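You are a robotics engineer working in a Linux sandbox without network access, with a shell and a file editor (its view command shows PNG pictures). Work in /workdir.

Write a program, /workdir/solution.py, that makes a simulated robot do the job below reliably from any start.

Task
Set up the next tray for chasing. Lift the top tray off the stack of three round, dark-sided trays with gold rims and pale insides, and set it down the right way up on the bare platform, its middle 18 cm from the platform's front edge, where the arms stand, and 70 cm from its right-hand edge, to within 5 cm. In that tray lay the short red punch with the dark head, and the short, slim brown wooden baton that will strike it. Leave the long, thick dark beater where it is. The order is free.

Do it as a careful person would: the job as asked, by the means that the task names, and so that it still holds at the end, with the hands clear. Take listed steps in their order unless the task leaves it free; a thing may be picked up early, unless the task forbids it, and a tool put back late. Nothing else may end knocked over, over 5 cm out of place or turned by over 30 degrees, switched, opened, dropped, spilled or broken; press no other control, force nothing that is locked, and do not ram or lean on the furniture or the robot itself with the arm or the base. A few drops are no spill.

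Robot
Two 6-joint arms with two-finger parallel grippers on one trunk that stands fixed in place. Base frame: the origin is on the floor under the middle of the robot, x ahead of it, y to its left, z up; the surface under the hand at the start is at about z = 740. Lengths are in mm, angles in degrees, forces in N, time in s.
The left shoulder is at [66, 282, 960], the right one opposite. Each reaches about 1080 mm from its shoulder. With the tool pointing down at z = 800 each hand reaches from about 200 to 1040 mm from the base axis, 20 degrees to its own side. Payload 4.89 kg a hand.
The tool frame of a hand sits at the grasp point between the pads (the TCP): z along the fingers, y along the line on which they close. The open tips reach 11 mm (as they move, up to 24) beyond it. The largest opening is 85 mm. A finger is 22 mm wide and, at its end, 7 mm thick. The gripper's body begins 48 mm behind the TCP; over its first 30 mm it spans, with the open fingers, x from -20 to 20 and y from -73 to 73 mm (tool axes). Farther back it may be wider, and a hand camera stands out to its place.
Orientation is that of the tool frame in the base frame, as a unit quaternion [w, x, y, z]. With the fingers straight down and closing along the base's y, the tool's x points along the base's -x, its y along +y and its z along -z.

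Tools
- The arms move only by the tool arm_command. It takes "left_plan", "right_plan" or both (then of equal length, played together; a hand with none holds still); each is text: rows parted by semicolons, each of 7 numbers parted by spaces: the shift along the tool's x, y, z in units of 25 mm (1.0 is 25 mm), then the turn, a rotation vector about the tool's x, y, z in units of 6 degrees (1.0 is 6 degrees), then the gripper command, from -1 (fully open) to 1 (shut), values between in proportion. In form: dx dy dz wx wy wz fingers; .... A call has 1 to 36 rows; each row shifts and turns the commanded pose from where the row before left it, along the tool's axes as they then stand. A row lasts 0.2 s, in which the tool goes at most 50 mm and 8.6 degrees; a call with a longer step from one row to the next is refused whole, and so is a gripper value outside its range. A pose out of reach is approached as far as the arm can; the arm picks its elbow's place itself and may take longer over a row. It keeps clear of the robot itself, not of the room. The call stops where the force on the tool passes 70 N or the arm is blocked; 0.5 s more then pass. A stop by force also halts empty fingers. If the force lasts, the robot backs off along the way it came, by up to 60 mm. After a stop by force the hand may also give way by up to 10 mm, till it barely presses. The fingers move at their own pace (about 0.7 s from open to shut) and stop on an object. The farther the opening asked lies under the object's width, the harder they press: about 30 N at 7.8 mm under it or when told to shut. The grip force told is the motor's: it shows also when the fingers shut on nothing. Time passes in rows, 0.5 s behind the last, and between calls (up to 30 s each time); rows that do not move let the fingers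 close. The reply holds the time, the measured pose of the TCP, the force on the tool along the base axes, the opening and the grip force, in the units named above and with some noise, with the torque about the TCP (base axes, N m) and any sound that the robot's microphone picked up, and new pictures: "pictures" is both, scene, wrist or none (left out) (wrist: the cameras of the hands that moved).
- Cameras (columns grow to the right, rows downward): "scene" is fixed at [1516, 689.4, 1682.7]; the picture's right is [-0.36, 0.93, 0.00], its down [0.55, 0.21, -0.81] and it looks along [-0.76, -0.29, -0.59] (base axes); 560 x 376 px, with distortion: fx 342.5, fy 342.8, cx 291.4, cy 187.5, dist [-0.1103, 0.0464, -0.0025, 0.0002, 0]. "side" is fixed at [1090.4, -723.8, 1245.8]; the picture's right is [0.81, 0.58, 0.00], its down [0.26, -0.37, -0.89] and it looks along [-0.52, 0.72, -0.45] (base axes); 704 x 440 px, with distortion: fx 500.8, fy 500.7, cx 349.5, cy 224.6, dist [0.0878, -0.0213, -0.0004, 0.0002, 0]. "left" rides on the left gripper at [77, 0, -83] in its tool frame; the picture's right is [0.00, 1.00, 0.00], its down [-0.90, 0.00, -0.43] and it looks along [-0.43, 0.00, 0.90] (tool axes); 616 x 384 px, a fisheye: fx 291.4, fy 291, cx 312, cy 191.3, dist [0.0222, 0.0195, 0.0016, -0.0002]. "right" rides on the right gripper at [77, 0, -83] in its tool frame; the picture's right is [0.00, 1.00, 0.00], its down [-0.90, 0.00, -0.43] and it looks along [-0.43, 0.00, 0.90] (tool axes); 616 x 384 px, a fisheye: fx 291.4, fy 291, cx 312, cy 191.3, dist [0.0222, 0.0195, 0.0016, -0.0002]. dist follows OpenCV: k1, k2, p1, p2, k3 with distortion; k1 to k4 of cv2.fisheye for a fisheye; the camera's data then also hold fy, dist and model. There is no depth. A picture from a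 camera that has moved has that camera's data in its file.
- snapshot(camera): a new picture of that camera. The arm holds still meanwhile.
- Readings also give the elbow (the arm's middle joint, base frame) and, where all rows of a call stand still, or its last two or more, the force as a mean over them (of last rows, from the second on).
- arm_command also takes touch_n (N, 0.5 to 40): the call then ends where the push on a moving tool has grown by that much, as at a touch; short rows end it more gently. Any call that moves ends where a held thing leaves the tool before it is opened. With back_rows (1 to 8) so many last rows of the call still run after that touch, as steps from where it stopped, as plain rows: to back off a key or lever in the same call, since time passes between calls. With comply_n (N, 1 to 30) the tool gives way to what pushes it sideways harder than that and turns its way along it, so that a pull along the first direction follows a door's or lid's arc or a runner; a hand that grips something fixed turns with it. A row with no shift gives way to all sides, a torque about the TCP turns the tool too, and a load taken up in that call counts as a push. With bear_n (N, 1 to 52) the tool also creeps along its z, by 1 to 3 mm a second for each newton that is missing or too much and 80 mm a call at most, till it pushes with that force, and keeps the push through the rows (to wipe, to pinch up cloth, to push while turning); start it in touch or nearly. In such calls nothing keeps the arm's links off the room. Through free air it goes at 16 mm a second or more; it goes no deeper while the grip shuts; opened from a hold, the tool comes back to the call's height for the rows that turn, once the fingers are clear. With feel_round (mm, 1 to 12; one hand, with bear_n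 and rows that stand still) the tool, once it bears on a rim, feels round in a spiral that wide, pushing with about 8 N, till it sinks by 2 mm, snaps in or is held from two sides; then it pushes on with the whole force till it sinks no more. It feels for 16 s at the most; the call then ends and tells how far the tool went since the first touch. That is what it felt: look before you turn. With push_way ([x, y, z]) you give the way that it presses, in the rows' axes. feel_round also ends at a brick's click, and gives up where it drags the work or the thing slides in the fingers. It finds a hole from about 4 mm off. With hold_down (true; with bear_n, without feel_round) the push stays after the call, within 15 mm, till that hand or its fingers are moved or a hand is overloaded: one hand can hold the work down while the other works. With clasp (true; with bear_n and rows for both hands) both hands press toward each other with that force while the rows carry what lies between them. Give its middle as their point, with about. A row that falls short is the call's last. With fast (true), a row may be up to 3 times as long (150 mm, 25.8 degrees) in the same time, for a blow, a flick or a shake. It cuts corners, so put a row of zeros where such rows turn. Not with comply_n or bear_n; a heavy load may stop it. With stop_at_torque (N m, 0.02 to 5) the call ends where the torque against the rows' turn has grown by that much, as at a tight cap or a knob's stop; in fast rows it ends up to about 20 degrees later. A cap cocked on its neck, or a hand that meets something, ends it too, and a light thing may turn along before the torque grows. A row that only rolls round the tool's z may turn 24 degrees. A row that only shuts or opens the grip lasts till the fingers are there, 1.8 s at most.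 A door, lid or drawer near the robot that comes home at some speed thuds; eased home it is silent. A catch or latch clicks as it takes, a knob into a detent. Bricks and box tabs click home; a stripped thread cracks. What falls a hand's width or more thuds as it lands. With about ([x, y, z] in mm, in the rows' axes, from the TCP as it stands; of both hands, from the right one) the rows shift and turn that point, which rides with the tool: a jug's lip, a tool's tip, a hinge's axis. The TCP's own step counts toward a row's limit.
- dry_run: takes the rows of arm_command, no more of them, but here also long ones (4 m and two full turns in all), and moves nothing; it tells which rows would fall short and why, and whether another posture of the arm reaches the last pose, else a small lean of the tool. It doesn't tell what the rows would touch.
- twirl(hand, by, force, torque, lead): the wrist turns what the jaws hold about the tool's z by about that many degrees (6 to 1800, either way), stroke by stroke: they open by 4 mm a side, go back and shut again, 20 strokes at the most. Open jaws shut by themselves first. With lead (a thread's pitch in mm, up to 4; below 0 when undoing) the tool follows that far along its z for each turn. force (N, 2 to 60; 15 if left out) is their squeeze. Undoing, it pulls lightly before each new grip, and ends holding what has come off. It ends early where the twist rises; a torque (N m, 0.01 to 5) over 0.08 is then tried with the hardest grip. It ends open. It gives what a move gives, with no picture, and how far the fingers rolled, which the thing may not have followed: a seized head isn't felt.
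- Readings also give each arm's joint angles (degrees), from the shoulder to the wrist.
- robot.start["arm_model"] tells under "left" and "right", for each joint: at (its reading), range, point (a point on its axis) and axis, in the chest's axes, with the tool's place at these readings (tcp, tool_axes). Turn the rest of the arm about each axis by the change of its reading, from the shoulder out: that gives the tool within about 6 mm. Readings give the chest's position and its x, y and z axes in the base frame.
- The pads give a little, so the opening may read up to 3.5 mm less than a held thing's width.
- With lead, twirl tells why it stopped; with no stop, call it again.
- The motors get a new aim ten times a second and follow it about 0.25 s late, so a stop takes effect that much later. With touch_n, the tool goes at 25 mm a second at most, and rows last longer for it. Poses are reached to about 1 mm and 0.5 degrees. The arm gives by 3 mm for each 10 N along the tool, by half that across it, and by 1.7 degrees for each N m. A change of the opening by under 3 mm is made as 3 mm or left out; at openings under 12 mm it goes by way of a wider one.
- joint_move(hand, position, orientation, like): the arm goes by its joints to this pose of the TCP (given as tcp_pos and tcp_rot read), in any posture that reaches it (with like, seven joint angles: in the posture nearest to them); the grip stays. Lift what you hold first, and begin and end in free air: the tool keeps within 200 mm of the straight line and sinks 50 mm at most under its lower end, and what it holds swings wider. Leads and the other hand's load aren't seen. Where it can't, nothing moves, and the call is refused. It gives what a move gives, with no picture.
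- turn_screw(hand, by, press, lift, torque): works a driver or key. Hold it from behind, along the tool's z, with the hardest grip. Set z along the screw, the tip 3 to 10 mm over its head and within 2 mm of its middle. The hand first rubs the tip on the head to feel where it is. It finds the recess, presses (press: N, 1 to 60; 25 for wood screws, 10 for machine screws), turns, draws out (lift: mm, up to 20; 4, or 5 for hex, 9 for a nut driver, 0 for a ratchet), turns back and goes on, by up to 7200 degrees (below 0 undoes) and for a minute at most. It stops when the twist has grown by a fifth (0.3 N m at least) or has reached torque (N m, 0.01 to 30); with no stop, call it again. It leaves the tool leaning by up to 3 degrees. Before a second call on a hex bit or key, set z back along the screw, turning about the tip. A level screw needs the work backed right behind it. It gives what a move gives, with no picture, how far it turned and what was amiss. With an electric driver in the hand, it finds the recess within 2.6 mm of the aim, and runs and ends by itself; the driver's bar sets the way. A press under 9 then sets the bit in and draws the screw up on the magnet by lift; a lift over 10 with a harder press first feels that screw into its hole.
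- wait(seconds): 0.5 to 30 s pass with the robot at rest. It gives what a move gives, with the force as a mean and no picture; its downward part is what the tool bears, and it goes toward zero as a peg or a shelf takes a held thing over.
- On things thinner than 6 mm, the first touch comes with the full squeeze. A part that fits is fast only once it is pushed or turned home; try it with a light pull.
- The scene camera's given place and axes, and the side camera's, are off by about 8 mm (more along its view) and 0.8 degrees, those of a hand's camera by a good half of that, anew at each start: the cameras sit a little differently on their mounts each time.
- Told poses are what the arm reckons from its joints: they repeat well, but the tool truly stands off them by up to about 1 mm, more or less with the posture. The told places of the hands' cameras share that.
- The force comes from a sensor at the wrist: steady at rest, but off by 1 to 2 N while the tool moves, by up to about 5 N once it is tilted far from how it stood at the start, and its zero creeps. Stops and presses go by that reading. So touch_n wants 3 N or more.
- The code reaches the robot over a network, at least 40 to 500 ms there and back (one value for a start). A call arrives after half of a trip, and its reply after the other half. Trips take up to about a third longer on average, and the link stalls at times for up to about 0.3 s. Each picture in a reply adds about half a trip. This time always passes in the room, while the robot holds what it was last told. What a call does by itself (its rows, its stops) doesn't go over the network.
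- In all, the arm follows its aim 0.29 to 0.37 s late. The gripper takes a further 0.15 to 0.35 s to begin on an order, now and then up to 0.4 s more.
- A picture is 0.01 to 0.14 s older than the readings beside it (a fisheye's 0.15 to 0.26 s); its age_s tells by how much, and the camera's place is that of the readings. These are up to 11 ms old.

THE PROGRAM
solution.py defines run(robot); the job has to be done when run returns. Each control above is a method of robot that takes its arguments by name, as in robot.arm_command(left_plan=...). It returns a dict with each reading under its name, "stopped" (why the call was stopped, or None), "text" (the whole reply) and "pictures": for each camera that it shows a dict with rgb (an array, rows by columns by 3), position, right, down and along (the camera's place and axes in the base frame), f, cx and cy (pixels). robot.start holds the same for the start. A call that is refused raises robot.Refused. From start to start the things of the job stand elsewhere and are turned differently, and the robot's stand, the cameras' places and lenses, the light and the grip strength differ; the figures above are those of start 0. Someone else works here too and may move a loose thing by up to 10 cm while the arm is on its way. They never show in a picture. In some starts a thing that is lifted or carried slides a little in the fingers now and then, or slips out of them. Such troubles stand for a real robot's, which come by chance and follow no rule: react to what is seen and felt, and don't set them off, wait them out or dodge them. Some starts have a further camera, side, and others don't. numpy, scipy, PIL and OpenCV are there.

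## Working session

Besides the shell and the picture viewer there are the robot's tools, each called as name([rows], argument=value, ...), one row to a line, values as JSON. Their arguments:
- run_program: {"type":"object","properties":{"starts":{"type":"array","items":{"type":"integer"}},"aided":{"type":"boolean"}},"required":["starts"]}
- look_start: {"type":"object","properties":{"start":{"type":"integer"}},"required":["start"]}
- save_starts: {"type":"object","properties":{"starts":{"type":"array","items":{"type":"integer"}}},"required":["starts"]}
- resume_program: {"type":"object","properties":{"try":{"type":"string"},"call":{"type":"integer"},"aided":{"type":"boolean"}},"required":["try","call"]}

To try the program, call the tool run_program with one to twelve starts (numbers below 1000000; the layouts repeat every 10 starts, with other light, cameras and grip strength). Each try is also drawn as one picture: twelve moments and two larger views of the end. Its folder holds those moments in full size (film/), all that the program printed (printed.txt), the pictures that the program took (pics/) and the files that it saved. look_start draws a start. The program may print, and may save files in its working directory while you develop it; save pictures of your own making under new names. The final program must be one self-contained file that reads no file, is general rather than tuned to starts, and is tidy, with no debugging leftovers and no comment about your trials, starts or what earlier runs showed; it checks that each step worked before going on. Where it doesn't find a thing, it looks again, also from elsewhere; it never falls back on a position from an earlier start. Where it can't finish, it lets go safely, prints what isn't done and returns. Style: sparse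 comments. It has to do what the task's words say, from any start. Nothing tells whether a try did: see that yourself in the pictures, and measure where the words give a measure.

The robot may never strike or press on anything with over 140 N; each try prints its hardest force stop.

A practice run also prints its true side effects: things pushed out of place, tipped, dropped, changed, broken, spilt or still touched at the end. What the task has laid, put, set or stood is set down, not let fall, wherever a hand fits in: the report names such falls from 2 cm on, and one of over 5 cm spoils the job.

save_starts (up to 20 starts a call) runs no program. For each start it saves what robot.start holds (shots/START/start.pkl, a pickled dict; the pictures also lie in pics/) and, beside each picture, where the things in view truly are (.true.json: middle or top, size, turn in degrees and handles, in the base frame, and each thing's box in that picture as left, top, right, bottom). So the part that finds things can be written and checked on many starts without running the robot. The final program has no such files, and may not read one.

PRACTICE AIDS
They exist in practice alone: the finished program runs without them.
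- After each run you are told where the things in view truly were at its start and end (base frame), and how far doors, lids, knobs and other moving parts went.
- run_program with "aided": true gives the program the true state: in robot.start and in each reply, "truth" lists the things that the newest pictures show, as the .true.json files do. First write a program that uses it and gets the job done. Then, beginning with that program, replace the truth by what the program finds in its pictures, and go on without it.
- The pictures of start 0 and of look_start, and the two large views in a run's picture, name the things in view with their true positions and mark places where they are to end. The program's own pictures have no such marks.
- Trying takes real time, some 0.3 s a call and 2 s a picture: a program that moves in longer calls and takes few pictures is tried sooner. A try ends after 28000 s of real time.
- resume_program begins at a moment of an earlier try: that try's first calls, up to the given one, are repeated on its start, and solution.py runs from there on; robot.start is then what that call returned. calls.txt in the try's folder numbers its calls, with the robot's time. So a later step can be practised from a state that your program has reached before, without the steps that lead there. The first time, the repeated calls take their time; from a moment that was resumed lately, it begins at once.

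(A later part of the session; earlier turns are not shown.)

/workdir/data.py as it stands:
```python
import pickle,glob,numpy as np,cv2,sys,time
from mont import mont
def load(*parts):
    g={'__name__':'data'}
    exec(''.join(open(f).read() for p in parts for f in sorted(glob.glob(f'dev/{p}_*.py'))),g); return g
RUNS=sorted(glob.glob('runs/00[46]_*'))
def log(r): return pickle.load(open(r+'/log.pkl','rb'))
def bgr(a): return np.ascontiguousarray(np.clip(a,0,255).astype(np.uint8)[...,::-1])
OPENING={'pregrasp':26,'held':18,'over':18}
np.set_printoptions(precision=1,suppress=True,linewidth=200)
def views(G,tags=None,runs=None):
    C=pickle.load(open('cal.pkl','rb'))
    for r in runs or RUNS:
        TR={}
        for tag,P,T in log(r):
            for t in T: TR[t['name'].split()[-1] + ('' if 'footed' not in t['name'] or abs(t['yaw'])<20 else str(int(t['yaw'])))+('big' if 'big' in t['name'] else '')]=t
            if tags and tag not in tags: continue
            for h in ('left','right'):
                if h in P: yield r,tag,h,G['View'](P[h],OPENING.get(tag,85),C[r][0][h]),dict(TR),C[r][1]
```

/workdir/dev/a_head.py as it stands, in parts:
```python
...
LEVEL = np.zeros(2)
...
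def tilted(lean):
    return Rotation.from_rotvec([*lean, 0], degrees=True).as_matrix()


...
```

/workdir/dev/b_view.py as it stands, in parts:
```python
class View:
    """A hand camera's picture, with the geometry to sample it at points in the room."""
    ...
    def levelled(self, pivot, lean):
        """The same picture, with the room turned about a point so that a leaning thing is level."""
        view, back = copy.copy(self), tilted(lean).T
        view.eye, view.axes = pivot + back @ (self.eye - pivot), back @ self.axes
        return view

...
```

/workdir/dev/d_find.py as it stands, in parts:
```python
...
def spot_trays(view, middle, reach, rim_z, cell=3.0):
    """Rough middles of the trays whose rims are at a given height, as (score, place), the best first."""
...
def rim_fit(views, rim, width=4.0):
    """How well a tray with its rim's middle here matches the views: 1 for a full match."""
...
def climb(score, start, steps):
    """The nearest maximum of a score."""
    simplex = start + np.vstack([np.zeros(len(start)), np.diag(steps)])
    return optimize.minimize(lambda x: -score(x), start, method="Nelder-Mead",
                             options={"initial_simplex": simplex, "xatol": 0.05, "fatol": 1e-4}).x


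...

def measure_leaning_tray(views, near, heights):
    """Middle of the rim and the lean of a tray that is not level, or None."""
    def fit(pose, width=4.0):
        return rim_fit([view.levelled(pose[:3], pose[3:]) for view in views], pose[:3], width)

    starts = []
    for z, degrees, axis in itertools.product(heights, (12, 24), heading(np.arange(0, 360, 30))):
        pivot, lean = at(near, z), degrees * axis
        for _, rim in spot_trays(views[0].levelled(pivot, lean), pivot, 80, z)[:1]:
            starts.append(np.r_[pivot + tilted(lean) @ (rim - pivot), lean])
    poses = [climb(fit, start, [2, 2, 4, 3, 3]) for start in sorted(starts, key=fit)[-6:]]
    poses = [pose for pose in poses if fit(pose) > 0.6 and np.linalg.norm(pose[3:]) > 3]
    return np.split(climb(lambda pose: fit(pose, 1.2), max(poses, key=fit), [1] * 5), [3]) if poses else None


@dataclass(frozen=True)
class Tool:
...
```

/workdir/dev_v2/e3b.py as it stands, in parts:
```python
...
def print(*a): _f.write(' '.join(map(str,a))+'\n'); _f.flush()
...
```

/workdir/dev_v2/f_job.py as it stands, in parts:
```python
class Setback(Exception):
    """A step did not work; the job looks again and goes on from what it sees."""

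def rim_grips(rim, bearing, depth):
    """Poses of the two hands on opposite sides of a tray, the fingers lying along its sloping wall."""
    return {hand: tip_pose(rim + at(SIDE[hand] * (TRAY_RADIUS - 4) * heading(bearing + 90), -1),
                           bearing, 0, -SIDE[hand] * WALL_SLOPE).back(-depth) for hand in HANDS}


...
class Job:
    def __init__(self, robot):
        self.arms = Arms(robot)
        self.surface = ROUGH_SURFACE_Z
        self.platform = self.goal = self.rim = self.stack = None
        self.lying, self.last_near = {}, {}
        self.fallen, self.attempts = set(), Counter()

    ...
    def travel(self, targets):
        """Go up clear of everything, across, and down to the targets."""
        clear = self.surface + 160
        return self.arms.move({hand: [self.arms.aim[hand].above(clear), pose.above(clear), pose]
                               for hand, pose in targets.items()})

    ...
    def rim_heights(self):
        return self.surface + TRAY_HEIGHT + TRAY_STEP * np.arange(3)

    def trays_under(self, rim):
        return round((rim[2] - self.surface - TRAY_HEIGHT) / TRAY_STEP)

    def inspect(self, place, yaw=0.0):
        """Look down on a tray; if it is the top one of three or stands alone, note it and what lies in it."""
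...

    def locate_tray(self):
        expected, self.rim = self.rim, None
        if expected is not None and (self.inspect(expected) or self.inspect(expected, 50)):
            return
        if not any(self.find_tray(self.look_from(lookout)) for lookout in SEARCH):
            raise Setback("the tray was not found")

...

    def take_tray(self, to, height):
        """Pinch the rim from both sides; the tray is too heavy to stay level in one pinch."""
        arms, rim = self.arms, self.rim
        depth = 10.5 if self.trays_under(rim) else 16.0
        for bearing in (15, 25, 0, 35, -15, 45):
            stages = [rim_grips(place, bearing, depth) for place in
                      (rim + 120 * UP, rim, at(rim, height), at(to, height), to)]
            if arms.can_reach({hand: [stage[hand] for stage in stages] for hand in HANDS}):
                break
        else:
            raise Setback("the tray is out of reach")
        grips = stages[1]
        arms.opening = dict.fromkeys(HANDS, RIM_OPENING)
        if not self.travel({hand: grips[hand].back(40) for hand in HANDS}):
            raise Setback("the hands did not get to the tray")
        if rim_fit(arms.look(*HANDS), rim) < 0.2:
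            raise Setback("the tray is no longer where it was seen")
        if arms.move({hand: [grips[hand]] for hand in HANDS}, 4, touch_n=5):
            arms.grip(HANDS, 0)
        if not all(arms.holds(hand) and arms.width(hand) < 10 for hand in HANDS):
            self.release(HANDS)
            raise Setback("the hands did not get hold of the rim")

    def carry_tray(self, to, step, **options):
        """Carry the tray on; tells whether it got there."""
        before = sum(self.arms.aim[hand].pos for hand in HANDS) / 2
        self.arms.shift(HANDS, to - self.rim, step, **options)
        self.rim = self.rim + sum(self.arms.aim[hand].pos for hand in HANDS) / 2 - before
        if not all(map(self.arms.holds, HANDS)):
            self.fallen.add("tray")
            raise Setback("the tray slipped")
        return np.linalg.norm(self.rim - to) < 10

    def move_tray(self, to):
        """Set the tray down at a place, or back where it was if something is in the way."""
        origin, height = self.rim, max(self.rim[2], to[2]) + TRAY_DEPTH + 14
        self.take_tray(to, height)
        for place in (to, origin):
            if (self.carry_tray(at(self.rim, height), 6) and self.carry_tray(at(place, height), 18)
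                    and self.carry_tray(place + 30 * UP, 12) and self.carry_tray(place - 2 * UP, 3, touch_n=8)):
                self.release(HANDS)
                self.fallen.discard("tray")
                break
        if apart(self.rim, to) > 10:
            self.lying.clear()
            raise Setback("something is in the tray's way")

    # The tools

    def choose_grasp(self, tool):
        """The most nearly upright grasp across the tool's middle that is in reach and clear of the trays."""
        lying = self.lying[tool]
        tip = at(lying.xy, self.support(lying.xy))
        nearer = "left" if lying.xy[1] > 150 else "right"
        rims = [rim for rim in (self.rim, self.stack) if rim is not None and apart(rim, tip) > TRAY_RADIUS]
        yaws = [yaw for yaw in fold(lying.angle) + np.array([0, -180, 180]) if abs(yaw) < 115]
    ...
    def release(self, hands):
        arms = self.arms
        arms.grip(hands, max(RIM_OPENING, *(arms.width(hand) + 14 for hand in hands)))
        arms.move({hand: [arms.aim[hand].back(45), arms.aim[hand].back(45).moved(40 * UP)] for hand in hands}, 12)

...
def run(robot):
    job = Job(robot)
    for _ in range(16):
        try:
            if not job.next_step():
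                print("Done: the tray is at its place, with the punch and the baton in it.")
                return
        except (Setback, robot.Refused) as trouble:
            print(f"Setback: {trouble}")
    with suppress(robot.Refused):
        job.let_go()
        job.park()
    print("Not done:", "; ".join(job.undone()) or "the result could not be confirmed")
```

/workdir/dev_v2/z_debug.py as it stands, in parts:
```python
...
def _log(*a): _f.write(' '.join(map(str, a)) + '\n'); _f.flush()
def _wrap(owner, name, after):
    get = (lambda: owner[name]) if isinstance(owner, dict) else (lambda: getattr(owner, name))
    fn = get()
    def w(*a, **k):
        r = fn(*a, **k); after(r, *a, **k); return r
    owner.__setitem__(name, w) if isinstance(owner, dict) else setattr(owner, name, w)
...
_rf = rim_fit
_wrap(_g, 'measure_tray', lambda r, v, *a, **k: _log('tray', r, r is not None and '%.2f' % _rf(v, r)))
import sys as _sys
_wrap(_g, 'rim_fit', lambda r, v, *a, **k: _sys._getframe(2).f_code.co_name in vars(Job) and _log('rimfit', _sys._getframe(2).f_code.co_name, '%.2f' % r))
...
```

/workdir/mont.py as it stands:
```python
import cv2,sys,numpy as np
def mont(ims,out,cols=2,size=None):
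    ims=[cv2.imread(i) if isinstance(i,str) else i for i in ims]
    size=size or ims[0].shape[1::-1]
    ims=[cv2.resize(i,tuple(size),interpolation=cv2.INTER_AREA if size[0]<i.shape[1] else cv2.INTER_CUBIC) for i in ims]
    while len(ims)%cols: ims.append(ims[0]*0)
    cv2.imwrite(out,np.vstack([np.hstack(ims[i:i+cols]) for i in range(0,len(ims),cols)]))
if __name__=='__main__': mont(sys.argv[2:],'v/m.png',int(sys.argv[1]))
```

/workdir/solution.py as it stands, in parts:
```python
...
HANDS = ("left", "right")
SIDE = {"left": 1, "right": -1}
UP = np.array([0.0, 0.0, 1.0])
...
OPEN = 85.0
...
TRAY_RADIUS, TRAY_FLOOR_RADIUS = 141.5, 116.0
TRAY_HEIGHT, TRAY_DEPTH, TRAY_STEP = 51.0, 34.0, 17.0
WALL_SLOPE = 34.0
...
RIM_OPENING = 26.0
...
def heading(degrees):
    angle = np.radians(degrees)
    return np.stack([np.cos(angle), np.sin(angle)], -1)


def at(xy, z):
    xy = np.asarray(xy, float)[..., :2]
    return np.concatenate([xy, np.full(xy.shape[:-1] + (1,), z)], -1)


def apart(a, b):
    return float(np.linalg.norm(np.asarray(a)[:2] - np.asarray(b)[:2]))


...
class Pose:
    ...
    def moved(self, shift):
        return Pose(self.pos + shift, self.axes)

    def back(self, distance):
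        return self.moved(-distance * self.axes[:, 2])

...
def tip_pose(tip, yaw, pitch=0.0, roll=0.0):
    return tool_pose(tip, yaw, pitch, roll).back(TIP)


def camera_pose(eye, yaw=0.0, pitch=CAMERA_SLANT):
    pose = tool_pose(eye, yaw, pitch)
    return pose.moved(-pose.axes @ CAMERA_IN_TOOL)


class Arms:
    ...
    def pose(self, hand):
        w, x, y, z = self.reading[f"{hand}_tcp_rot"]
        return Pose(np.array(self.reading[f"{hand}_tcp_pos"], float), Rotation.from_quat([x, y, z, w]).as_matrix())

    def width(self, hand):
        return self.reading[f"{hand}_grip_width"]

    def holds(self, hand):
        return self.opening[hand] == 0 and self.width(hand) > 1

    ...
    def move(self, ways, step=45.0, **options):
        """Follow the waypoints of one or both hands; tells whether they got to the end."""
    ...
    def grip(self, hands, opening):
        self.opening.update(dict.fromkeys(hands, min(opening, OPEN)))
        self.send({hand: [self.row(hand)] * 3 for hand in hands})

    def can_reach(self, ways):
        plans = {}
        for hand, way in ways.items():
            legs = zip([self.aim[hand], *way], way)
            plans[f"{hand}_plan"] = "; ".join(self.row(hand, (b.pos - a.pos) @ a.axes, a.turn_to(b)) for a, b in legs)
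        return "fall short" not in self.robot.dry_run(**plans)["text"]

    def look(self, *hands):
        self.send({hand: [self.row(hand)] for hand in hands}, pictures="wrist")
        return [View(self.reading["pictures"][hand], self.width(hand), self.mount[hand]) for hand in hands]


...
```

View /workdir/v/m.png

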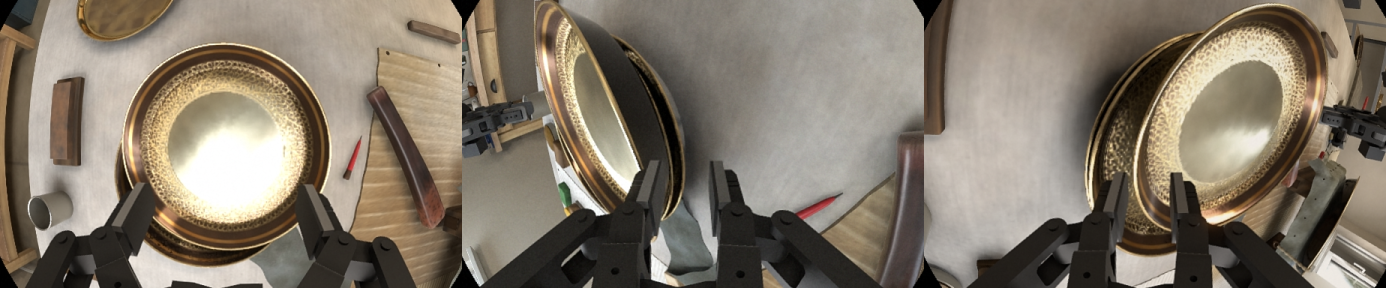

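```bash
cd /workdir && python3 - <<'EOF'
def rep(a,b):
    global s
    assert s.count(a)==1,a
    s=s.replace(a,b)
p='dev/d_find.py'; s=open(p).read()
rep('''    starts = []
    for z, degrees''','''    poses = []
    for z, degrees''')
rep("            starts.append(np.r_[pivot","            poses.append(np.r_[pivot")
rep('''    poses = [climb(fit, start, [2, 2, 4, 3, 3]) for start in sorted(starts, key=fit)[-6:]]
''','''    for kept in (12, 6):
        poses = [climb(fit, pose, [3, 3, 6, 3, 3]) for pose in sorted(poses, key=fit)[-kept:]]
''')
p='dev/f_job.py'; s=open(p).read()
rep('''def rim_grips(rim, bearing, depth):
    """Poses of the two hands on opposite sides of a tray, the fingers lying along its sloping wall."""
    return {hand: tip_pose(rim + at(SIDE[hand] * (TRAY_RADIUS - 4) * heading(bearing + 90), -1),
                           bearing, 0, -SIDE[hand] * WALL_SLOPE).back(-depth) for hand in HANDS}
''','''def rim_grips(rim, bearing, depth, lean=LEVEL):
    """Poses of the two hands on opposite sides of a tray, the fingers lying along its sloping wall."""
    grips = {hand: tip_pose(at(SIDE[hand] * (TRAY_RADIUS - 4) * heading(bearing + 90), -1),
                            bearing, 0, -SIDE[hand] * WALL_SLOPE).back(-depth) for hand in HANDS}
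    return {hand: Pose(rim + tilted(lean) @ grip.pos, tilted(lean) @ grip.axes) for hand, grip in grips.items()}
''')
rep("self.rim = self.stack = None\n","self.rim = self.stack = self.hold = None\n        self.lean = LEVEL\n")
rep('''    def locate_tray(self):
        expected, self.rim = self.rim, None
        if expected is not None and (self.inspect(expected) or self.inspect(expected, 50)):
            return
''','''    def inspect_leaning(self, place):
        """Look from two sides whether a tray has come to lean on something."""
        self.arms.opening = dict.fromkeys(HANDS, OPEN)
        self.travel({hand: camera_pose(at(place + [-30, SIDE[hand] * 190, 0], self.surface + 420)) for hand in HANDS})
        found = measure_leaning_tray(self.arms.look(*HANDS), place, self.rim_heights() + TRAY_STEP)
        if found:
            self.rim, self.lean = found
        return bool(found)

    def locate_tray(self):
        expected, self.rim, self.lean = self.rim, None, LEVEL
        if expected is not None:
            leaning = "tray" in self.fallen and self.inspect_leaning(expected)
            if leaning or self.inspect(expected) or self.inspect(expected, 50):
                return
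''')
a=s.index("    def take_tray("); b=s.index("    # The tools")
s=s[:a]+'''    def take_tray(self, to, height):
        """Pinch the rim from both sides; the tray is too heavy to stay level in one pinch."""
        arms, rim = self.arms, self.rim
        for bearing in (15, 25, 0, 35, -15, 45):
            self.hold = bearing, 10.5 if self.trays_under(rim) else 16.0
            grips = rim_grips(rim, *self.hold, self.lean)
            stages = [rim_grips(place, *self.hold) for place in (at(rim, height), at(to, height), to)]
            if arms.can_reach({hand: [grips[hand].moved(120 * UP), *(stage[hand] for stage in [grips, *stages])]
                               for hand in HANDS}):
                break
        else:
            raise Setback("the tray is out of reach")
        arms.opening = dict.fromkeys(HANDS, RIM_OPENING)
        if not self.travel({hand: grips[hand].back(40) for hand in HANDS}):
            raise Setback("the hands did not get to the tray")
        if rim_fit([view.levelled(rim, self.lean) for view in arms.look(*HANDS)], rim) < 0.2:
            raise Setback("the tray is no longer where it was seen")
        if arms.move({hand: [grips[hand]] for hand in HANDS}, 4, touch_n=5):
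            arms.grip(HANDS, 0)
        if not all(arms.holds(hand) and arms.width(hand) < 10 for hand in HANDS):
            self.release(HANDS)
            raise Setback("the hands did not get hold of the rim")

    def carry_tray(self, to, step, **options):
        """Carry the tray on, level; tells whether it got there."""
        grips = rim_grips(to, *self.hold)
        self.arms.move({hand: [grips[hand]] for hand in HANDS}, step, **options)
        self.rim = to + sum(self.arms.aim[hand].pos - grips[hand].pos for hand in HANDS) / 2
        if not all(map(self.arms.holds, HANDS)):
            self.fallen.add("tray")
            raise Setback("the tray slipped")
        return np.linalg.norm(self.rim - to) < 10

    def move_tray(self, to):
        """Set the tray down at a place, or back where it was if something is in the way."""
        origin, height = self.rim, self.rim_heights()[2] + TRAY_DEPTH + 14
        self.take_tray(to, height)
        for place in (to, origin):
            if (self.carry_tray(at(self.rim, height), 6) and self.carry_tray(at(place, height), 18)
                    and self.carry_tray(place + 30 * UP, 12) and self.carry_tray(place - 2 * UP, 3, touch_n=8)):
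                self.release(HANDS)
                self.fallen.discard("tray")
                break
        if apart(self.rim, to) > 10:
            self.lying.clear()
            raise Setback("something is in the tray's way")

'''+s[b:]
open(p,'w').write(s)
p='dev/z_debug.py'; s=open(p).read()
rep("import sys as _sys","_wrap(_g, 'measure_leaning_tray', lambda r, v, *a, **k: _log('lean', r, r and '%.2f' % _rf([x.levelled(*r) for x in v], r[0])))\nimport sys as _sys")
open(p,'w').write(s)
EOF
cat > dev/h_scen.py <<'EOF'
SCEN = {8: dict(drop_tray_across=(0.15, HANDS)), 9: dict(drop_tray_across=(0.45, HANDS)), 2: dict(drop_tray_across=(0.27, HANDS)), 3: dict(drop_tray_across=(0.55, HANDS)), 0: dict(drop_tray_across=(0.35, ['left'])), 7: dict(drop_tray_across=(0.08, ['right']))}
EOF
./build.sh dev/z_debug.py dev/h_faults.py dev/h_scen.py; sed -i 's/for _ in range(16):/for _ in range(8):/' solution.py
```

```text
(no output)
```

run_program(starts=[18,19,12,13,10,17], aided=true)

```text
start 18: the program ran to its end; ended at 183 s after 74 calls; force stops 0; side effects: none; picture: runs/021_start18/film.png
truly, at the start (base frame, mm): black footed tray middle [746.0, -194.0, 799.0], turned 0.0 degrees; platform front strip top [353.0, 535.0, 740.0], turned -90.0 degrees; short red punch middle [716.0, 78.0, 744.0], turned 66.0 degrees; short wooden baton middle [408.0, 361.0, 751.0], turned 92.0 degrees; black footed tray middle [747.0, -192.0, 782.0], turned -45.0 degrees; black footed tray middle [748.0, -190.0, 765.0], turned -90.0 degrees; dark wooden beater middle [726.0, 211.0, 766.0], turned 35.0 degrees; red graver middle [893.0, 488.0, 915.0], turned 53.0 degrees; tarnished brass plate middle [375.0, -380.0, 751.0], turned -90.0 degrees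; oilstone middle [650.0, -490.0, 757.0], turned 0.0 degrees
truly, at the end (base frame, mm): black footed tray middle [395.0, 71.0, 765.0], turned 4.0 degrees; platform front strip top [353.0, 535.0, 740.0], turned -90.0 degrees; short red punch middle [461.0, 71.0, 761.0], turned 0.0 degrees; short wooden baton middle [395.0, 79.0, 768.0], turned 92.0 degrees; tarnished brass plate middle [375.0, -380.0, 751.0], turned -90.0 degrees; oilstone middle [650.0, -490.0, 757.0], turned 0.0 degrees
scenario {'drop_tray_across': (0.15, ('left', 'right'))}
Setback: the tray slipped
Done: the tray is at its place, with the punch and the baton in it.

start 19: the program ran to its end; ended at 184 s after 75 calls; force stops 0; side effects: none; picture: runs/021_start19/film.png
truly, at the start (base frame, mm): black footed tray middle [746.0, -244.0, 799.0], turned 0.0 degrees; platform front strip top [353.0, 485.0, 740.0], turned -90.0 degrees; short red punch middle [716.0, 28.0, 744.0], turned 66.0 degrees; short wooden baton middle [325.0, 469.0, 751.0], turned 51.0 degrees; black footed tray middle [747.0, -242.0, 782.0], turned -45.0 degrees; black footed tray middle [748.0, -240.0, 765.0], turned -90.0 degrees; oilstone middle [650.0, -540.0, 757.0], turned 0.0 degrees; dark wooden beater middle [726.0, 161.0, 766.0], turned 35.0 degrees; punch tin middle [830.0, -570.0, 775.0], turned -90.0 degrees; red graver middle [893.0, 438.0, 915.0], turned 53.0 degrees; brown felt block middle [940.0, -480.0, 760.0], turned -5.0 degrees
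truly, at the end (base frame, mm): black footed tray middle [399.0, 16.0, 765.0], turned 4.0 degrees; platform front strip top [353.0, 485.0, 740.0], turned -90.0 degrees; short red punch middle [448.0, -36.0, 761.0], turned 136.0 degrees; short wooden baton middle [397.0, 15.0, 768.0], turned 51.0 degrees; tarnished brass plate middle [375.0, -430.0, 751.0], turned -90.0 degrees
scenario {'drop_tray_across': (0.45, ('left', 'right'))}
Setback: the tray slipped
Done: the tray is at its place, with the punch and the baton in it.

start 12: the program ran to its end; ended at 336 s after 142 calls; force stops 0; side effects: none; picture: runs/021_start12/film.png
truly, at the start (base frame, mm): black footed tray middle [846.0, -245.0, 799.0], turned 0.0 degrees; platform front strip top [453.0, 485.0, 740.0], turned -90.0 degrees; short red punch middle [816.0, 28.0, 744.0], turned 66.0 degrees; short wooden baton middle [401.0, 281.0, 751.0], turned 48.0 degrees; oilstone middle [750.0, -540.0, 757.0], turned 0.0 degrees; black footed tray middle [847.0, -242.0, 782.0], turned -45.0 degrees; tarnished brass plate middle [475.0, -430.0, 751.0], turned -90.0 degrees; black footed tray middle [848.0, -240.0, 765.0], turned -90.0 degrees; punch tin middle [930.0, -570.0, 775.0], turned -90.0 degrees
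truly, at the end (base frame, mm): black footed tray middle [699.0, -142.0, 806.0], turned 11.0 degrees; platform front strip top [453.0, 485.0, 740.0], turned -90.0 degrees; short red punch middle [816.0, 28.0, 744.0], turned 66.0 degrees; short wooden baton middle [401.0, 281.0, 751.0], turned 48.0 degrees; tarnished brass plate middle [475.0, -430.0, 751.0], turned -90.0 degrees
truly, parts that move: phone clamp jaw slides from 0 (shut) to 18 (open) mm: -0.1 at the start, -0.1 to -0.1 on the way, -0.1 at the end
scenario {'drop_tray_across': (0.27, ('left', 'right'))}
Setback: the tray slipped
Setback: the tray was not found
Setback: the tray was not found
Setback: the tray was not found
Setback: the tray was not found
Setback: the tray was not found
Setback: the tray was not found
Setback: the tray was not found
Not done: the tray is not at its place; the baton is not laid in the tray; the punch is not laid in the tray

start 13: the program ran to its end; ended at 178 s after 76 calls; force stops 0; side effects: none; picture: runs/021_start13/film.png
truly, at the start (base frame, mm): black footed tray middle [796.0, -345.0, 799.0], turned 0.0 degrees; platform front strip top [403.0, 385.0, 740.0], turned -90.0 degrees; short red punch middle [766.0, -72.0, 744.0], turned 66.0 degrees; short wooden baton middle [314.0, 334.0, 751.0], turned -78.0 degrees; dark wooden beater middle [776.0, 61.0, 766.0], turned 35.0 degrees; tarnished brass plate middle [425.0, -530.0, 751.0], turned -90.0 degrees
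truly, at the end (base frame, mm): black footed tray middle [447.0, -81.0, 765.0], turned 4.0 degrees; platform front strip top [403.0, 385.0, 740.0], turned -90.0 degrees; short red punch middle [510.0, -65.0, 761.0], turned 14.0 degrees; short wooden baton middle [446.0, -80.0, 768.0], turned -78.0 degrees; tarnished brass plate middle [425.0, -530.0, 751.0], turned -90.0 degrees
scenario {'drop_tray_across': (0.55, ('left', 'right'))}
Setback: the tray slipped
Done: the tray is at its place, with the punch and the baton in it.

start 10: the program ran to its end; ended at 357 s after 166 calls; force stops 0; side effects: none; picture: runs/021_start10/film.png
truly, at the start (base frame, mm): black footed tray middle [796.0, -195.0, 799.0], turned 0.0 degrees; platform front strip top [403.0, 535.0, 740.0], turned -90.0 degrees; short red punch middle [766.0, 78.0, 744.0], turned 66.0 degrees; short wooden baton middle [341.0, 359.0, 751.0], turned -18.0 degrees; tarnished brass plate middle [425.0, -380.0, 751.0], turned -90.0 degrees; black footed tray middle [797.0, -192.0, 782.0], turned -45.0 degrees; black footed tray middle [798.0, -190.0, 765.0], turned -90.0 degrees
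truly, at the end (base frame, mm): black footed tray middle [642.0, -159.0, 810.0], turned 33.0 degrees; platform front strip top [403.0, 535.0, 740.0], turned -90.0 degrees; short red punch middle [766.0, 78.0, 744.0], turned 66.0 degrees; short wooden baton middle [341.0, 359.0, 751.0], turned -18.0 degrees; tarnished brass plate middle [425.0, -380.0, 751.0], turned -90.0 degrees
scenario {'drop_tray_across': (0.35, ['left'])}
Setback: the tray slipped
Setback: the tray was not found
Setback: the tray was not found
Setback: the tray was not found
Setback: the tray was not found
Setback: the tray was not found
Setback: the tray was not found
Setback: the tray was not found
Not done: the tray is not at its place; the baton is not laid in the tray; the punch is not laid in the tray

start 17: the program ran to its end; ended at 206 s after 82 calls; force stops 0; side effects: none; picture: runs/021_start17/film.png
truly, at the start (base frame, mm): black footed tray middle [846.0, -245.0, 799.0], turned 0.0 degrees; platform front strip top [453.0, 485.0, 740.0], turned -90.0 degrees; short red punch middle [816.0, 28.0, 744.0], turned 66.0 degrees; short wooden baton middle [471.0, 381.0, 751.0], turned 129.0 degrees; tarnished brass plate middle [475.0, -430.0, 751.0], turned -90.0 degrees; black footed tray middle [847.0, -242.0, 782.0], turned -45.0 degrees; black footed tray middle [848.0, -240.0, 765.0], turned -90.0 degrees; oilstone middle [750.0, -540.0, 757.0], turned 0.0 degrees
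truly, at the end (base frame, mm): black footed tray middle [824.0, -228.0, 811.0], turned 4.0 degrees; platform front strip top [453.0, 485.0, 740.0], turned -90.0 degrees; short red punch middle [816.0, 28.0, 744.0], turned 66.0 degrees; short wooden baton middle [471.0, 381.0, 751.0], turned 129.0 degrees; tarnished brass plate middle [475.0, -430.0, 751.0], turned -90.0 degrees
scenario {'drop_tray_across': (0.08, ['right'])}
Setback: the tray slipped
Setback: the hands did not get hold of the rim
Setback: the hands did not get hold of the rim
Setback: the hands did not get hold of the rim
Setback: the hands did not get hold of the rim
Setback: the hands did not get hold of the rim
Setback: the hands did not get hold of the rim
Setback: the hands did not get hold of the rim
Not done: the tray is not at its place; the baton is not laid in the tray; the punch is not laid in the tray
```

```bash
cd /workdir; for s in 12 10 17; do echo == $s; sed -n '/INJECT/,$p' runs/021_start$s/out.txt | head -14 | cut -c1-180; done; grep -h ^lean runs/021_start1[3897]/out.txt
```

```text
== 12
INJECT drop_tray_across (0.27, ('left', 'right'))
   mv 60.7 True l [714.  -33.6 882.3] F[0.4 0.3 0.7] w0.0 e1.0/0.1 r [ 789.7 -313.9  883.6] F[0.4 0.4 0.7] w0.0 e1.1/0.2 
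SETBACK the tray slipped
   mv 63.8 False l [ 747.2    7.9 1022.7] F[-0.5 -0.6 -0.2] w85.1 e31.5/9.5 r [ 758.5 -357.9 1036.7] F[-0.1 -0.3 -0.1] w85.1 e16.0/4.2 
  look 11 ('left', 'right')
lean None None
   mv 70.1 True l [ 514.4  400.3 1171.4] F[-0.5 -0.6 -0.2] w85.1 e0.7/0.4 
   mv 72.3 False r [ 783.3 -182.8 1003.1] F[-0.5 -0.4  1.1] w85.1 e10.2/0.6 
  look 13 ('right',)
tray None False
   mv 75.2 False r [ 778.9 -176.1 1001.2] F[-0.1 -0.3  0.4] w85.1 e29.4/39.3 
  look 14 ('right',)
tray None False
   mv 79.8 True l [ 514.6  400.5 1170.8] F[-0.6 -0.7  0.4] w85.1 e1.3/0.4 r [ 513.2 -399.2 1171.7] F[-0.3  0.3  0.3] w85.1 e1.0/0.2 
== 10
INJECT drop_tray_across (0.35, ['left'])
   mv 56.5 True l [635.9  37.4 882.8] F[-1.9 -0.8  1.1] w0.0 e0.7/0.4 r [ 710.  -241.5  882.3] F[-1.9 -0.4 -0.8] w4.0 e1.7/0.3 
SETBACK the tray slipped
   mv 58.3 False r [ 710.9 -242.1  871.5] F[-1.5 -2.  -0.4] w3.3 e107.6/0.3 TOUCH
  grip 26.0 r [ 709.6 -241.7  871.3] F[-3.4 -0.6  2.2] w26.4 g1.1
   mv 62.3 True r [ 716.6 -265.6  948.6] F[-2.1 -0.4  0.1] w26.0 e1.2/0.5 
   mv 65.4 True l [ 676.2   87.6 1052.1] F[ 0.   0.5 -0.1] w85.1 e1.4/0.3 r [ 677.1 -291.7 1051.1] F[-0.1 -0.7  1.4] w85.1 e1.0/0.4 
  look 11 ('left', 'right')
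lean None None
   mv 70.4 True l [ 510.2  398.7 1172.4] F[1.  0.6 0.3] w85.1 e3.8/0.4 
   mv 72.5 True r [ 707.6 -101.  1002.6] F[ 0.3 -0.7  1.7] w85.1 e1.4/0.3 
  look 13 ('right',)
tray None False
   mv 76.2 True r [ 695.3  -75.7 1002. ] F[0.9 0.4 1.3] w85.1 e0.7/0.3 
== 17
INJECT drop_tray_across (0.08, ['right'])
   mv 61.8 True l [780.5 -85.  880.8] F[ 0.3 -0.1 -3. ] w4.4 e1.8/0.6 r [ 856.7 -364.   881.5] F[-0.2 -0.9  1.2] w0.0 e1.0/0.2 
SETBACK the tray slipped
   mv 64.5 False l [780.5 -84.9 857.4] F[ 0.7 -0.1  0.8] w3.3 e94.4/0.5 TOUCH
  grip 26.0 l [780.5 -84.8 857.3] F[ 0.8 -0.2  0. ] w26.0 g0.0
   mv 69.1 True l [774.3 -60.8 934.3] F[0.4 0.5 0. ] w26.0 e0.6/0.2 
   mv 71.7 False l [798.6 -45.  996.8] F[-0.4 -0.4 -0.8] w85.1 e60.1/22.3 r [ 836.  -394.   989.3] F[-0.3 -0.5  0.4] w85.1 e66.3/16.4 
  look 11 ('left', 'right')
lean [array([ 830.2, -222.7,  835.1]), array([4.1, 7.5])] 0.61
  reach True {'left': array([ 15.3,   6.2, -28.1]), 'right': array([15.3,  6.2, 39.9])}
   mv 78.7 True l [794.1 -64.3 896.2] F[ 0.3 -0.8 -0.7] w25.5 e1.2/0.3 r [ 877.8 -386.7  860.7] F[ 0.1 -0.5  1.4] w26.4 e0.4/0.3 
  look 13 ('left', 'right')
rimfit take_tray 0.54
   mv 83.4 False l [794.8 -80.7 866.6] F[-0.1 -0.4 -0.6] w25.5 e7.3/0.3 r [ 869.8 -366.4  836.8] F[-0.4  0.5  3. ] w26.0 e7.6/0.3 TOUCH
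lean [array([ 600.4, -195.6,  814.2]), array([ -8.6, -13.2])] 0.79
lean [array([ 830.2, -222.7,  835.1]), array([4.1, 7.5])] 0.61
lean [array([ 826.4, -227.2,  835.1]), array([4.9, 5.4])] 0.79
lean [array([ 826.5, -228.4,  834.8]), array([4.9, 5.3])] 0.79
lean [array([ 826.9, -229.6,  834.9]), array([4.9, 5.4])] 0.78
lean [array([ 826.9, -230. ,  835. ]), array([4.9, 5.3])] 0.79
lean [array([ 826.6, -229.5,  835.1]), array([4.9, 5.4])] 0.79
lean [array([ 826.7, -230. ,  835. ]), array([4.9, 5.3])] 0.79
lean [array([ 710.8, -166.7,  843.4]), array([ 6.8, 10.1])] 0.78
lean [array([ 576.3, -125.1,  825.1]), array([-13.4, -20.3])] 0.72
```

```bash
cd /workdir && python3 - <<'EOF'
def rep(a,b):
    global s
    assert s.count(a)==1,a
    s=s.replace(a,b)
p='dev/d_find.py'; s=open(p).read()
rep("for z, degrees, axis in itertools.product(heights, (12, 24), heading","for view, z, degrees, axis in itertools.product(views, heights, (10, 20, 28), heading")
rep("views[0].levelled(pivot, lean), pivot, 80, z)","view.levelled(pivot, lean), pivot, 130, z)")
open(p,'w').write(s)
p='dev/d_find.py'; s=open(p).read(); print(s[s.index('def measure_leaning'):s.index('@dataclass(frozen')])
EOF
```

```text
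def measure_leaning_tray(views, near, heights):
    """Middle of the rim and the lean of a tray that is not level, or None."""
    def fit(pose, width=4.0):
        return rim_fit([view.levelled(pose[:3], pose[3:]) for view in views], pose[:3], width)

    starts = []
    for view, z, degrees, axis in itertools.product(views, heights, (10, 20, 28), heading(np.arange(0, 360, 30))):
        pivot, lean = at(near, z), degrees * axis
        for _, rim in spot_trays(view.levelled(pivot, lean), pivot, 130, z)[:1]:
            starts.append(np.r_[pivot + tilted(lean) @ (rim - pivot), lean])
    poses = [climb(fit, start, [2, 2, 4, 3, 3]) for start in sorted(starts, key=fit)[-6:]]
    poses = [pose for pose in poses if fit(pose) > 0.6 and np.linalg.norm(pose[3:]) > 3]
    return np.split(climb(lambda pose: fit(pose, 1.2), max(poses, key=fit), [1] * 5), [3]) if poses else None
```

```bash
cd /workdir && python3 - <<'EOF'
def rep(a,b):
    global s
    assert s.count(a)==1,a
    s=s.replace(a,b)
p='dev/d_find.py'; s=open(p).read()
rep('''    starts = []
    for view, z, degrees''','''    poses = []
    for view, z, degrees''')
rep("            starts.append(np.r_[pivot","            poses.append(np.r_[pivot")
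rep('''    poses = [climb(fit, start, [2, 2, 4, 3, 3]) for start in sorted(starts, key=fit)[-6:]]
''','''    for kept in (12, 6):
        poses = [climb(fit, pose, [3, 3, 6, 3, 3]) for pose in sorted(poses, key=fit)[-kept:]]
''')
open(p,'w').write(s)
EOF
cat > t_lean.py <<'EOF'
from data import *
G=load('a','b','c','d')
for s,near in ((12,(752,-174)),(10,(673,-102)),(17,(818,-224)),(18,(694,-155)),(19,(590,-125)),(13,(605,-199))):
    V=[G['View'](*v) for v in pickle.load(open(f'runs/021_start{s}/views.pkl','rb'))[11:13]]
    t=time.process_time(); m=G['measure_leaning_tray'](V,np.array(near),(808,825,842))
    if m: print(s,m,m[0]-25.5*G['tilted'](m[1])[:,2],'%.2f'%G['rim_fit']([v.levelled(*m) for v in V],m[0]),time.process_time()-t)
    else: print(s,None)
EOF
python3 t_lean.py
```

```text
12 [array([ 688.9, -136. ,  828.1]), array([-14.3, -22.3])] [ 698.5 -142.1  805.2] 0.75 6.1009388950000005
10 None
17 [array([ 825.5, -225.2,  834.9]), array([4.9, 5.3])] [ 823.2 -223.1  809.6] 0.80 6.483118393000002
18 [array([ 710.7, -166.7,  843.4]), array([ 6.8, 10. ])] [ 706.3 -163.7  818.4] 0.79 6.291306098
19 [array([ 576.3, -125.1,  825.2]), array([-13.4, -20.3])] [ 585.1 -130.9  801.9] 0.72 6.207341168000003
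13 [array([ 600.3, -195.8,  814.1]), array([ -8.6, -13.2])] [ 606.1 -199.5  789.6] 0.79 6.375310437999996
```

```bash
cd /workdir && cat > t_lean2.py <<'EOF'
from data import *
G=load('a','b','c','d'); globals().update({k:v for k,v in G.items() if k[0]!='_'})
V=[View(*v) for v in pickle.load(open(f'runs/021_start10/views.pkl','rb'))[11:14]]
for idx in ([0,1],[0],[1]):
    fit=lambda p,w=4:rim_fit([V[i].levelled(p[:3],p[3:]) for i in idx],p[:3],w)
    p=climb(fit,np.array([629,-156,832,-6,-30.]),[2,2,4,3,3]); p=climb(fit,p,[2,2,4,3,3]); print(p,fit(p)*100,p[:3]-25.5*tilted(p[3:])[:,2])
mont([bgr(v.rgb) for v in V[:3]],'v/m.png',3,(462,288))
EOF
python3 t_lean2.py
```

```text
[ 630.  -155.5  833.    -6.6  -28.7] 77.731895 [ 642.2 -158.3  810.8]
[ 630.  -155.1  833.6   -6.   -28.4] 78.64864 [ 642.1 -157.6  811.3]
[ 628.8 -156.6  837.4   -7.1  -29.1] 79.101654 [ 641.2 -159.6  815.3]
```

View /workdir/v/m.png

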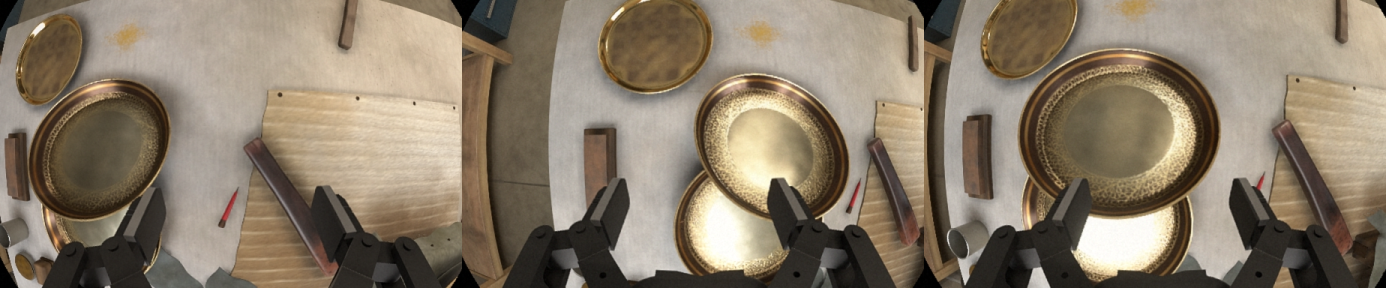

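```bash
cd /workdir && python3 - <<'EOF'
def rep(a,b):
    global s
    assert s.count(a)==1,a
    s=s.replace(a,b)
p='dev/d_find.py'; s=open(p).read()
a=s.index("    poses = []\n"); b=s.index("    return np.split(")
s=s[:a]+'''    leans = [lean for lean in itertools.product(range(-28, 29, 7), repeat=2) if 0 < math.hypot(*lean) < 33]
    poses = []
    for view, z, lean in itertools.product(views, heights, leans):
        pivot = at(near, z)
        for _, rim in spot_trays(view.levelled(pivot, lean), pivot, 130, z):
            poses.append(np.r_[pivot + tilted(lean) @ (rim - pivot), lean])
    for kept in (12, 4):
        poses = [climb(fit, pose, [3, 3, 6, 3, 3]) for pose in sorted(poses, key=fit)[-kept:]]
        poses = [pose for pose in poses if fit(pose) > 0.55 and np.linalg.norm(pose[3:]) > 3]
'''+s[b:]
open(p,'w').write(s)
p='dev/f_job.py'; s=open(p).read()
rep('''        self.travel({hand: camera_pose(at(place + [-30, SIDE[hand] * 190, 0], self.surface + 420)) for hand in HANDS})
        found = measure_leaning_tray(self.arms.look(*HANDS), place, self.rim_heights() + TRAY_STEP)
''','''        eyes = {hand: at(place + [-100, SIDE[hand] * 190, 0], self.surface + 420) for hand in HANDS}
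        self.travel({hand: camera_pose(eye, pitch=8) for hand, eye in eyes.items()})
        found = measure_leaning_tray(self.arms.look(*HANDS), place, self.rim_heights()[1:] + 12)
''')
rep('''        expected, self.rim, self.lean = self.rim, None, LEVEL
''','''        if self.rim is not None:
            self.last_near["tray"] = self.rim
        expected, self.rim, self.lean = self.last_near.get("tray"), None, LEVEL
''')
rep('''        for bearing in (15, 25, 0, 35, -15, 45):
''','''        for bearing in sorted((15, 25, 0, 35, -15, 45, -30), key=lambda b: abs(heading(b) @ self.lean)):
''')
rep('''        if arms.move({hand: [grips[hand]] for hand in HANDS}, 4, touch_n=5):
''','''        arms.move({hand: [grips[hand]] for hand in HANDS}, 4, touch_n=5)
        if all(np.linalg.norm(arms.pose(hand).pos - grips[hand].pos) < 5.5 for hand in HANDS):
''')
open(p,'w').write(s)
EOF
sed -i 's/(808,825,842)/(820,837)/' t_lean.py; python3 t_lean.py
cat > dev/h_scen.py <<'EOF'
SCEN = {8: dict(drop_tray_across=(0.2, HANDS)), 4: dict(drop_tray_lift=(0.6, HANDS)), 2: dict(drop_tray_across=(0.27, HANDS)), 6: dict(drop_tray_across=(0.97, HANDS)), 0: dict(drop_tray_across=(0.35, ['left'])), 7: dict(drop_tray_across=(0.08, ['right']))}
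EOF
./build.sh dev/z_debug.py dev/h_faults.py dev/h_scen.py; sed -i 's/for _ in range(16):/for _ in range(8):/' solution.py
```

```text
12 None
10 [array([ 629.7, -155.9,  831.6]), array([ -6.4, -29.2])] [ 642.1 -158.6  809.5] 0.77 7.470818473000001
17 [array([ 825.6, -225.3,  834.9]), array([4.9, 5.3])] [ 823.2 -223.1  809.6] 0.80 7.673360239999999
18 [array([ 710.7, -166.7,  843.4]), array([ 6.8, 10.1])] [ 706.3 -163.7  818.4] 0.79 7.629792924
19 [array([ 576.3, -125.1,  825.3]), array([-13.3, -20.3])] [ 585.1 -130.8  802.1] 0.72 7.284690770000001
13 [array([ 600.3, -195.7,  814.1]), array([ -8.6, -13.3])] [ 606.1 -199.5  789.6] 0.79 7.187463643000001
```

```bash
cd /workdir && sed -i 's/for kept in (12, 4):/for kept in (48, 4):/' dev/d_find.py && python3 t_lean.py && ./build.sh dev/z_debug.py dev/h_faults.py dev/h_scen.py; sed -i 's/for _ in range(16):/for _ in range(8):/' solution.py
```

```text
12 None
10 [array([ 629.7, -155.9,  831.6]), array([ -6.4, -29.2])] [ 642.1 -158.6  809.5] 0.77 8.829056839000001
17 [array([ 825.6, -225.3,  834.9]), array([4.9, 5.3])] [ 823.2 -223.1  809.6] 0.80 10.532345476
18 [array([ 710.7, -166.7,  843.4]), array([ 6.8, 10.1])] [ 706.3 -163.7  818.4] 0.79 10.167346550000001
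19 [array([ 576.4, -125.1,  825.2]), array([-13.4, -20.3])] [ 585.1 -130.9  801.9] 0.72 10.076699123999994
13 [array([ 600.4, -195.7,  814.1]), array([ -8.6, -13.1])] [ 606.2 -199.5  789.5] 0.79 10.644496933
```

run_program(starts=[18,14,12,16,10,17], aided=true)

```text
start 18: the program ran to its end; ended at 190 s after 75 calls; force stops 0; side effects: none; picture: runs/022_start18/film.png
truly, at the start (base frame, mm): black footed tray middle [746.0, -194.0, 799.0], turned 0.0 degrees; platform front strip top [353.0, 535.0, 740.0], turned -90.0 degrees; short red punch middle [716.0, 78.0, 744.0], turned 66.0 degrees; short wooden baton middle [408.0, 361.0, 751.0], turned 92.0 degrees; black footed tray middle [747.0, -192.0, 782.0], turned -45.0 degrees; black footed tray middle [748.0, -190.0, 765.0], turned -90.0 degrees; dark wooden beater middle [726.0, 211.0, 766.0], turned 35.0 degrees; red graver middle [893.0, 488.0, 915.0], turned 53.0 degrees; tarnished brass plate middle [375.0, -380.0, 751.0], turned -90.0 degrees; oilstone middle [650.0, -490.0, 757.0], turned 0.0 degrees
truly, at the end (base frame, mm): black footed tray middle [396.0, 72.0, 765.0], turned -1.0 degrees; platform front strip top [353.0, 535.0, 740.0], turned -90.0 degrees; short red punch middle [332.0, 74.0, 761.0], turned -1.0 degrees; short wooden baton middle [398.0, 73.0, 768.0], turned 92.0 degrees; tarnished brass plate middle [375.0, -380.0, 751.0], turned -90.0 degrees; oilstone middle [650.0, -490.0, 757.0], turned 0.0 degrees
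scenario {'drop_tray_across': (0.2, ('left', 'right'))}
Setback: the tray slipped
Done: the tray is at its place, with the punch and the baton in it.

start 14: the program ran to its end; ended at 189 s after 80 calls; force stops 0; side effects: none; picture: runs/022_start14/film.png
truly, at the start (base frame, mm): black footed tray middle [746.0, -244.0, 799.0], turned 0.0 degrees; platform front strip top [353.0, 485.0, 740.0], turned -90.0 degrees; short red punch middle [716.0, 28.0, 744.0], turned 66.0 degrees; short wooden baton middle [290.0, 319.0, 751.0], turned -95.0 degrees; black footed tray middle [747.0, -242.0, 782.0], turned -45.0 degrees; oilstone middle [650.0, -540.0, 757.0], turned 0.0 degrees; black footed tray middle [748.0, -240.0, 765.0], turned -90.0 degrees; punch tin middle [830.0, -570.0, 775.0], turned -90.0 degrees; tarnished brass plate middle [375.0, -430.0, 751.0], turned -90.0 degrees; brown felt block middle [940.0, -480.0, 760.0], turned -5.0 degrees; dark wooden beater middle [726.0, 161.0, 766.0], turned 35.0 degrees
truly, at the end (base frame, mm): black footed tray middle [395.0, 16.0, 765.0], turned 0.0 degrees; platform front strip top [353.0, 485.0, 740.0], turned -90.0 degrees; short red punch middle [324.0, 13.0, 761.0], turned 0.0 degrees; short wooden baton middle [395.0, 16.0, 768.0], turned -96.0 degrees; tarnished brass plate middle [375.0, -430.0, 751.0], turned -90.0 degrees
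scenario {'drop_tray_lift': (0.6, ('left', 'right'))}
Setback: the tray slipped
Done: the tray is at its place, with the punch and the baton in it.

start 12: the program ran to its end; ended at 196 s after 74 calls; force stops 0; side effects: none; picture: runs/022_start12/film.png
truly, at the start (base frame, mm): black footed tray middle [846.0, -245.0, 799.0], turned 0.0 degrees; platform front strip top [453.0, 485.0, 740.0], turned -90.0 degrees; short red punch middle [816.0, 28.0, 744.0], turned 66.0 degrees; short wooden baton middle [401.0, 281.0, 751.0], turned 48.0 degrees; oilstone middle [750.0, -540.0, 757.0], turned 0.0 degrees; black footed tray middle [847.0, -242.0, 782.0], turned -45.0 degrees; tarnished brass plate middle [475.0, -430.0, 751.0], turned -90.0 degrees; black footed tray middle [848.0, -240.0, 765.0], turned -90.0 degrees; punch tin middle [930.0, -570.0, 775.0], turned -90.0 degrees
truly, at the end (base frame, mm): black footed tray middle [496.0, 17.0, 765.0], turned 5.0 degrees; platform front strip top [453.0, 485.0, 740.0], turned -90.0 degrees; short red punch middle [544.0, -33.0, 761.0], turned 134.0 degrees; short wooden baton middle [496.0, 15.0, 768.0], turned 48.0 degrees; tarnished brass plate middle [475.0, -430.0, 751.0], turned -90.0 degrees
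scenario {'drop_tray_across': (0.27, ('left', 'right'))}
Setback: the tray slipped
Done: the tray is at its place, with the punch and the baton in it.

start 16: the program ran to its end; ended at 190 s after 77 calls; force stops 0; side effects: black footed tray was let fall 5 cm into its place; picture: runs/022_start16/film.png
truly, at the start (base frame, mm): black footed tray middle [746.0, -244.0, 799.0], turned 0.0 degrees; platform front strip top [353.0, 485.0, 740.0], turned -90.0 degrees; short red punch middle [716.0, 28.0, 744.0], turned 66.0 degrees; short wooden baton middle [409.0, 317.0, 751.0], turned -100.0 degrees; black footed tray middle [747.0, -242.0, 782.0], turned -45.0 degrees; black footed tray middle [748.0, -240.0, 765.0], turned -90.0 degrees; dark wooden beater middle [726.0, 161.0, 766.0], turned 35.0 degrees; tarnished brass plate middle [375.0, -430.0, 751.0], turned -90.0 degrees
truly, at the end (base frame, mm): black footed tray middle [400.0, 21.0, 765.0], turned -7.0 degrees; platform front strip top [353.0, 485.0, 740.0], turned -90.0 degrees; short red punch middle [469.0, 2.0, 761.0], turned 165.0 degrees; short wooden baton middle [400.0, 17.0, 768.0], turned -100.0 degrees; tarnished brass plate middle [375.0, -430.0, 751.0], turned -90.0 degrees
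scenario {'drop_tray_across': (0.97, ('left', 'right'))}
Setback: the tray slipped
Done: the tray is at its place, with the punch and the baton in it.

start 10: the program ran to its end; ended at 185 s after 77 calls; force stops 0; side effects: none; picture: runs/022_start10/film.png
truly, at the start (base frame, mm): black footed tray middle [796.0, -195.0, 799.0], turned 0.0 degrees; platform front strip top [403.0, 535.0, 740.0], turned -90.0 degrees; short red punch middle [766.0, 78.0, 744.0], turned 66.0 degrees; short wooden baton middle [341.0, 359.0, 751.0], turned -18.0 degrees; tarnished brass plate middle [425.0, -380.0, 751.0], turned -90.0 degrees; black footed tray middle [797.0, -192.0, 782.0], turned -45.0 degrees; black footed tray middle [798.0, -190.0, 765.0], turned -90.0 degrees
truly, at the end (base frame, mm): black footed tray middle [450.0, 70.0, 765.0], turned 28.0 degrees; platform front strip top [403.0, 535.0, 740.0], turned -90.0 degrees; short red punch middle [467.0, 131.0, 761.0], turned 74.0 degrees; short wooden baton middle [447.0, 69.0, 768.0], turned -18.0 degrees; tarnished brass plate middle [425.0, -380.0, 751.0], turned -90.0 degrees
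scenario {'drop_tray_across': (0.35, ['left'])}
Setback: the tray slipped
Done: the tray is at its place, with the punch and the baton in it.

start 17: the program ran to its end; ended at 211 s after 79 calls; force stops 0; side effects: none; picture: runs/022_start17/film.png
truly, at the start (base frame, mm): black footed tray middle [846.0, -245.0, 799.0], turned 0.0 degrees; platform front strip top [453.0, 485.0, 740.0], turned -90.0 degrees; short red punch middle [816.0, 28.0, 744.0], turned 66.0 degrees; short wooden baton middle [471.0, 381.0, 751.0], turned 129.0 degrees; tarnished brass plate middle [475.0, -430.0, 751.0], turned -90.0 degrees; black footed tray middle [847.0, -242.0, 782.0], turned -45.0 degrees; black footed tray middle [848.0, -240.0, 765.0], turned -90.0 degrees; oilstone middle [750.0, -540.0, 757.0], turned 0.0 degrees
truly, at the end (base frame, mm): black footed tray middle [498.0, 16.0, 765.0], turned 4.0 degrees; platform front strip top [453.0, 485.0, 740.0], turned -90.0 degrees; short red punch middle [451.0, -37.0, 761.0], turned 45.0 degrees; short wooden baton middle [498.0, 16.0, 768.0], turned 129.0 degrees; tarnished brass plate middle [475.0, -430.0, 751.0], turned -90.0 degrees
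scenario {'drop_tray_across': (0.08, ['right'])}
Setback: the tray slipped
Done: the tray is at its place, with the punch and the baton in it.
```

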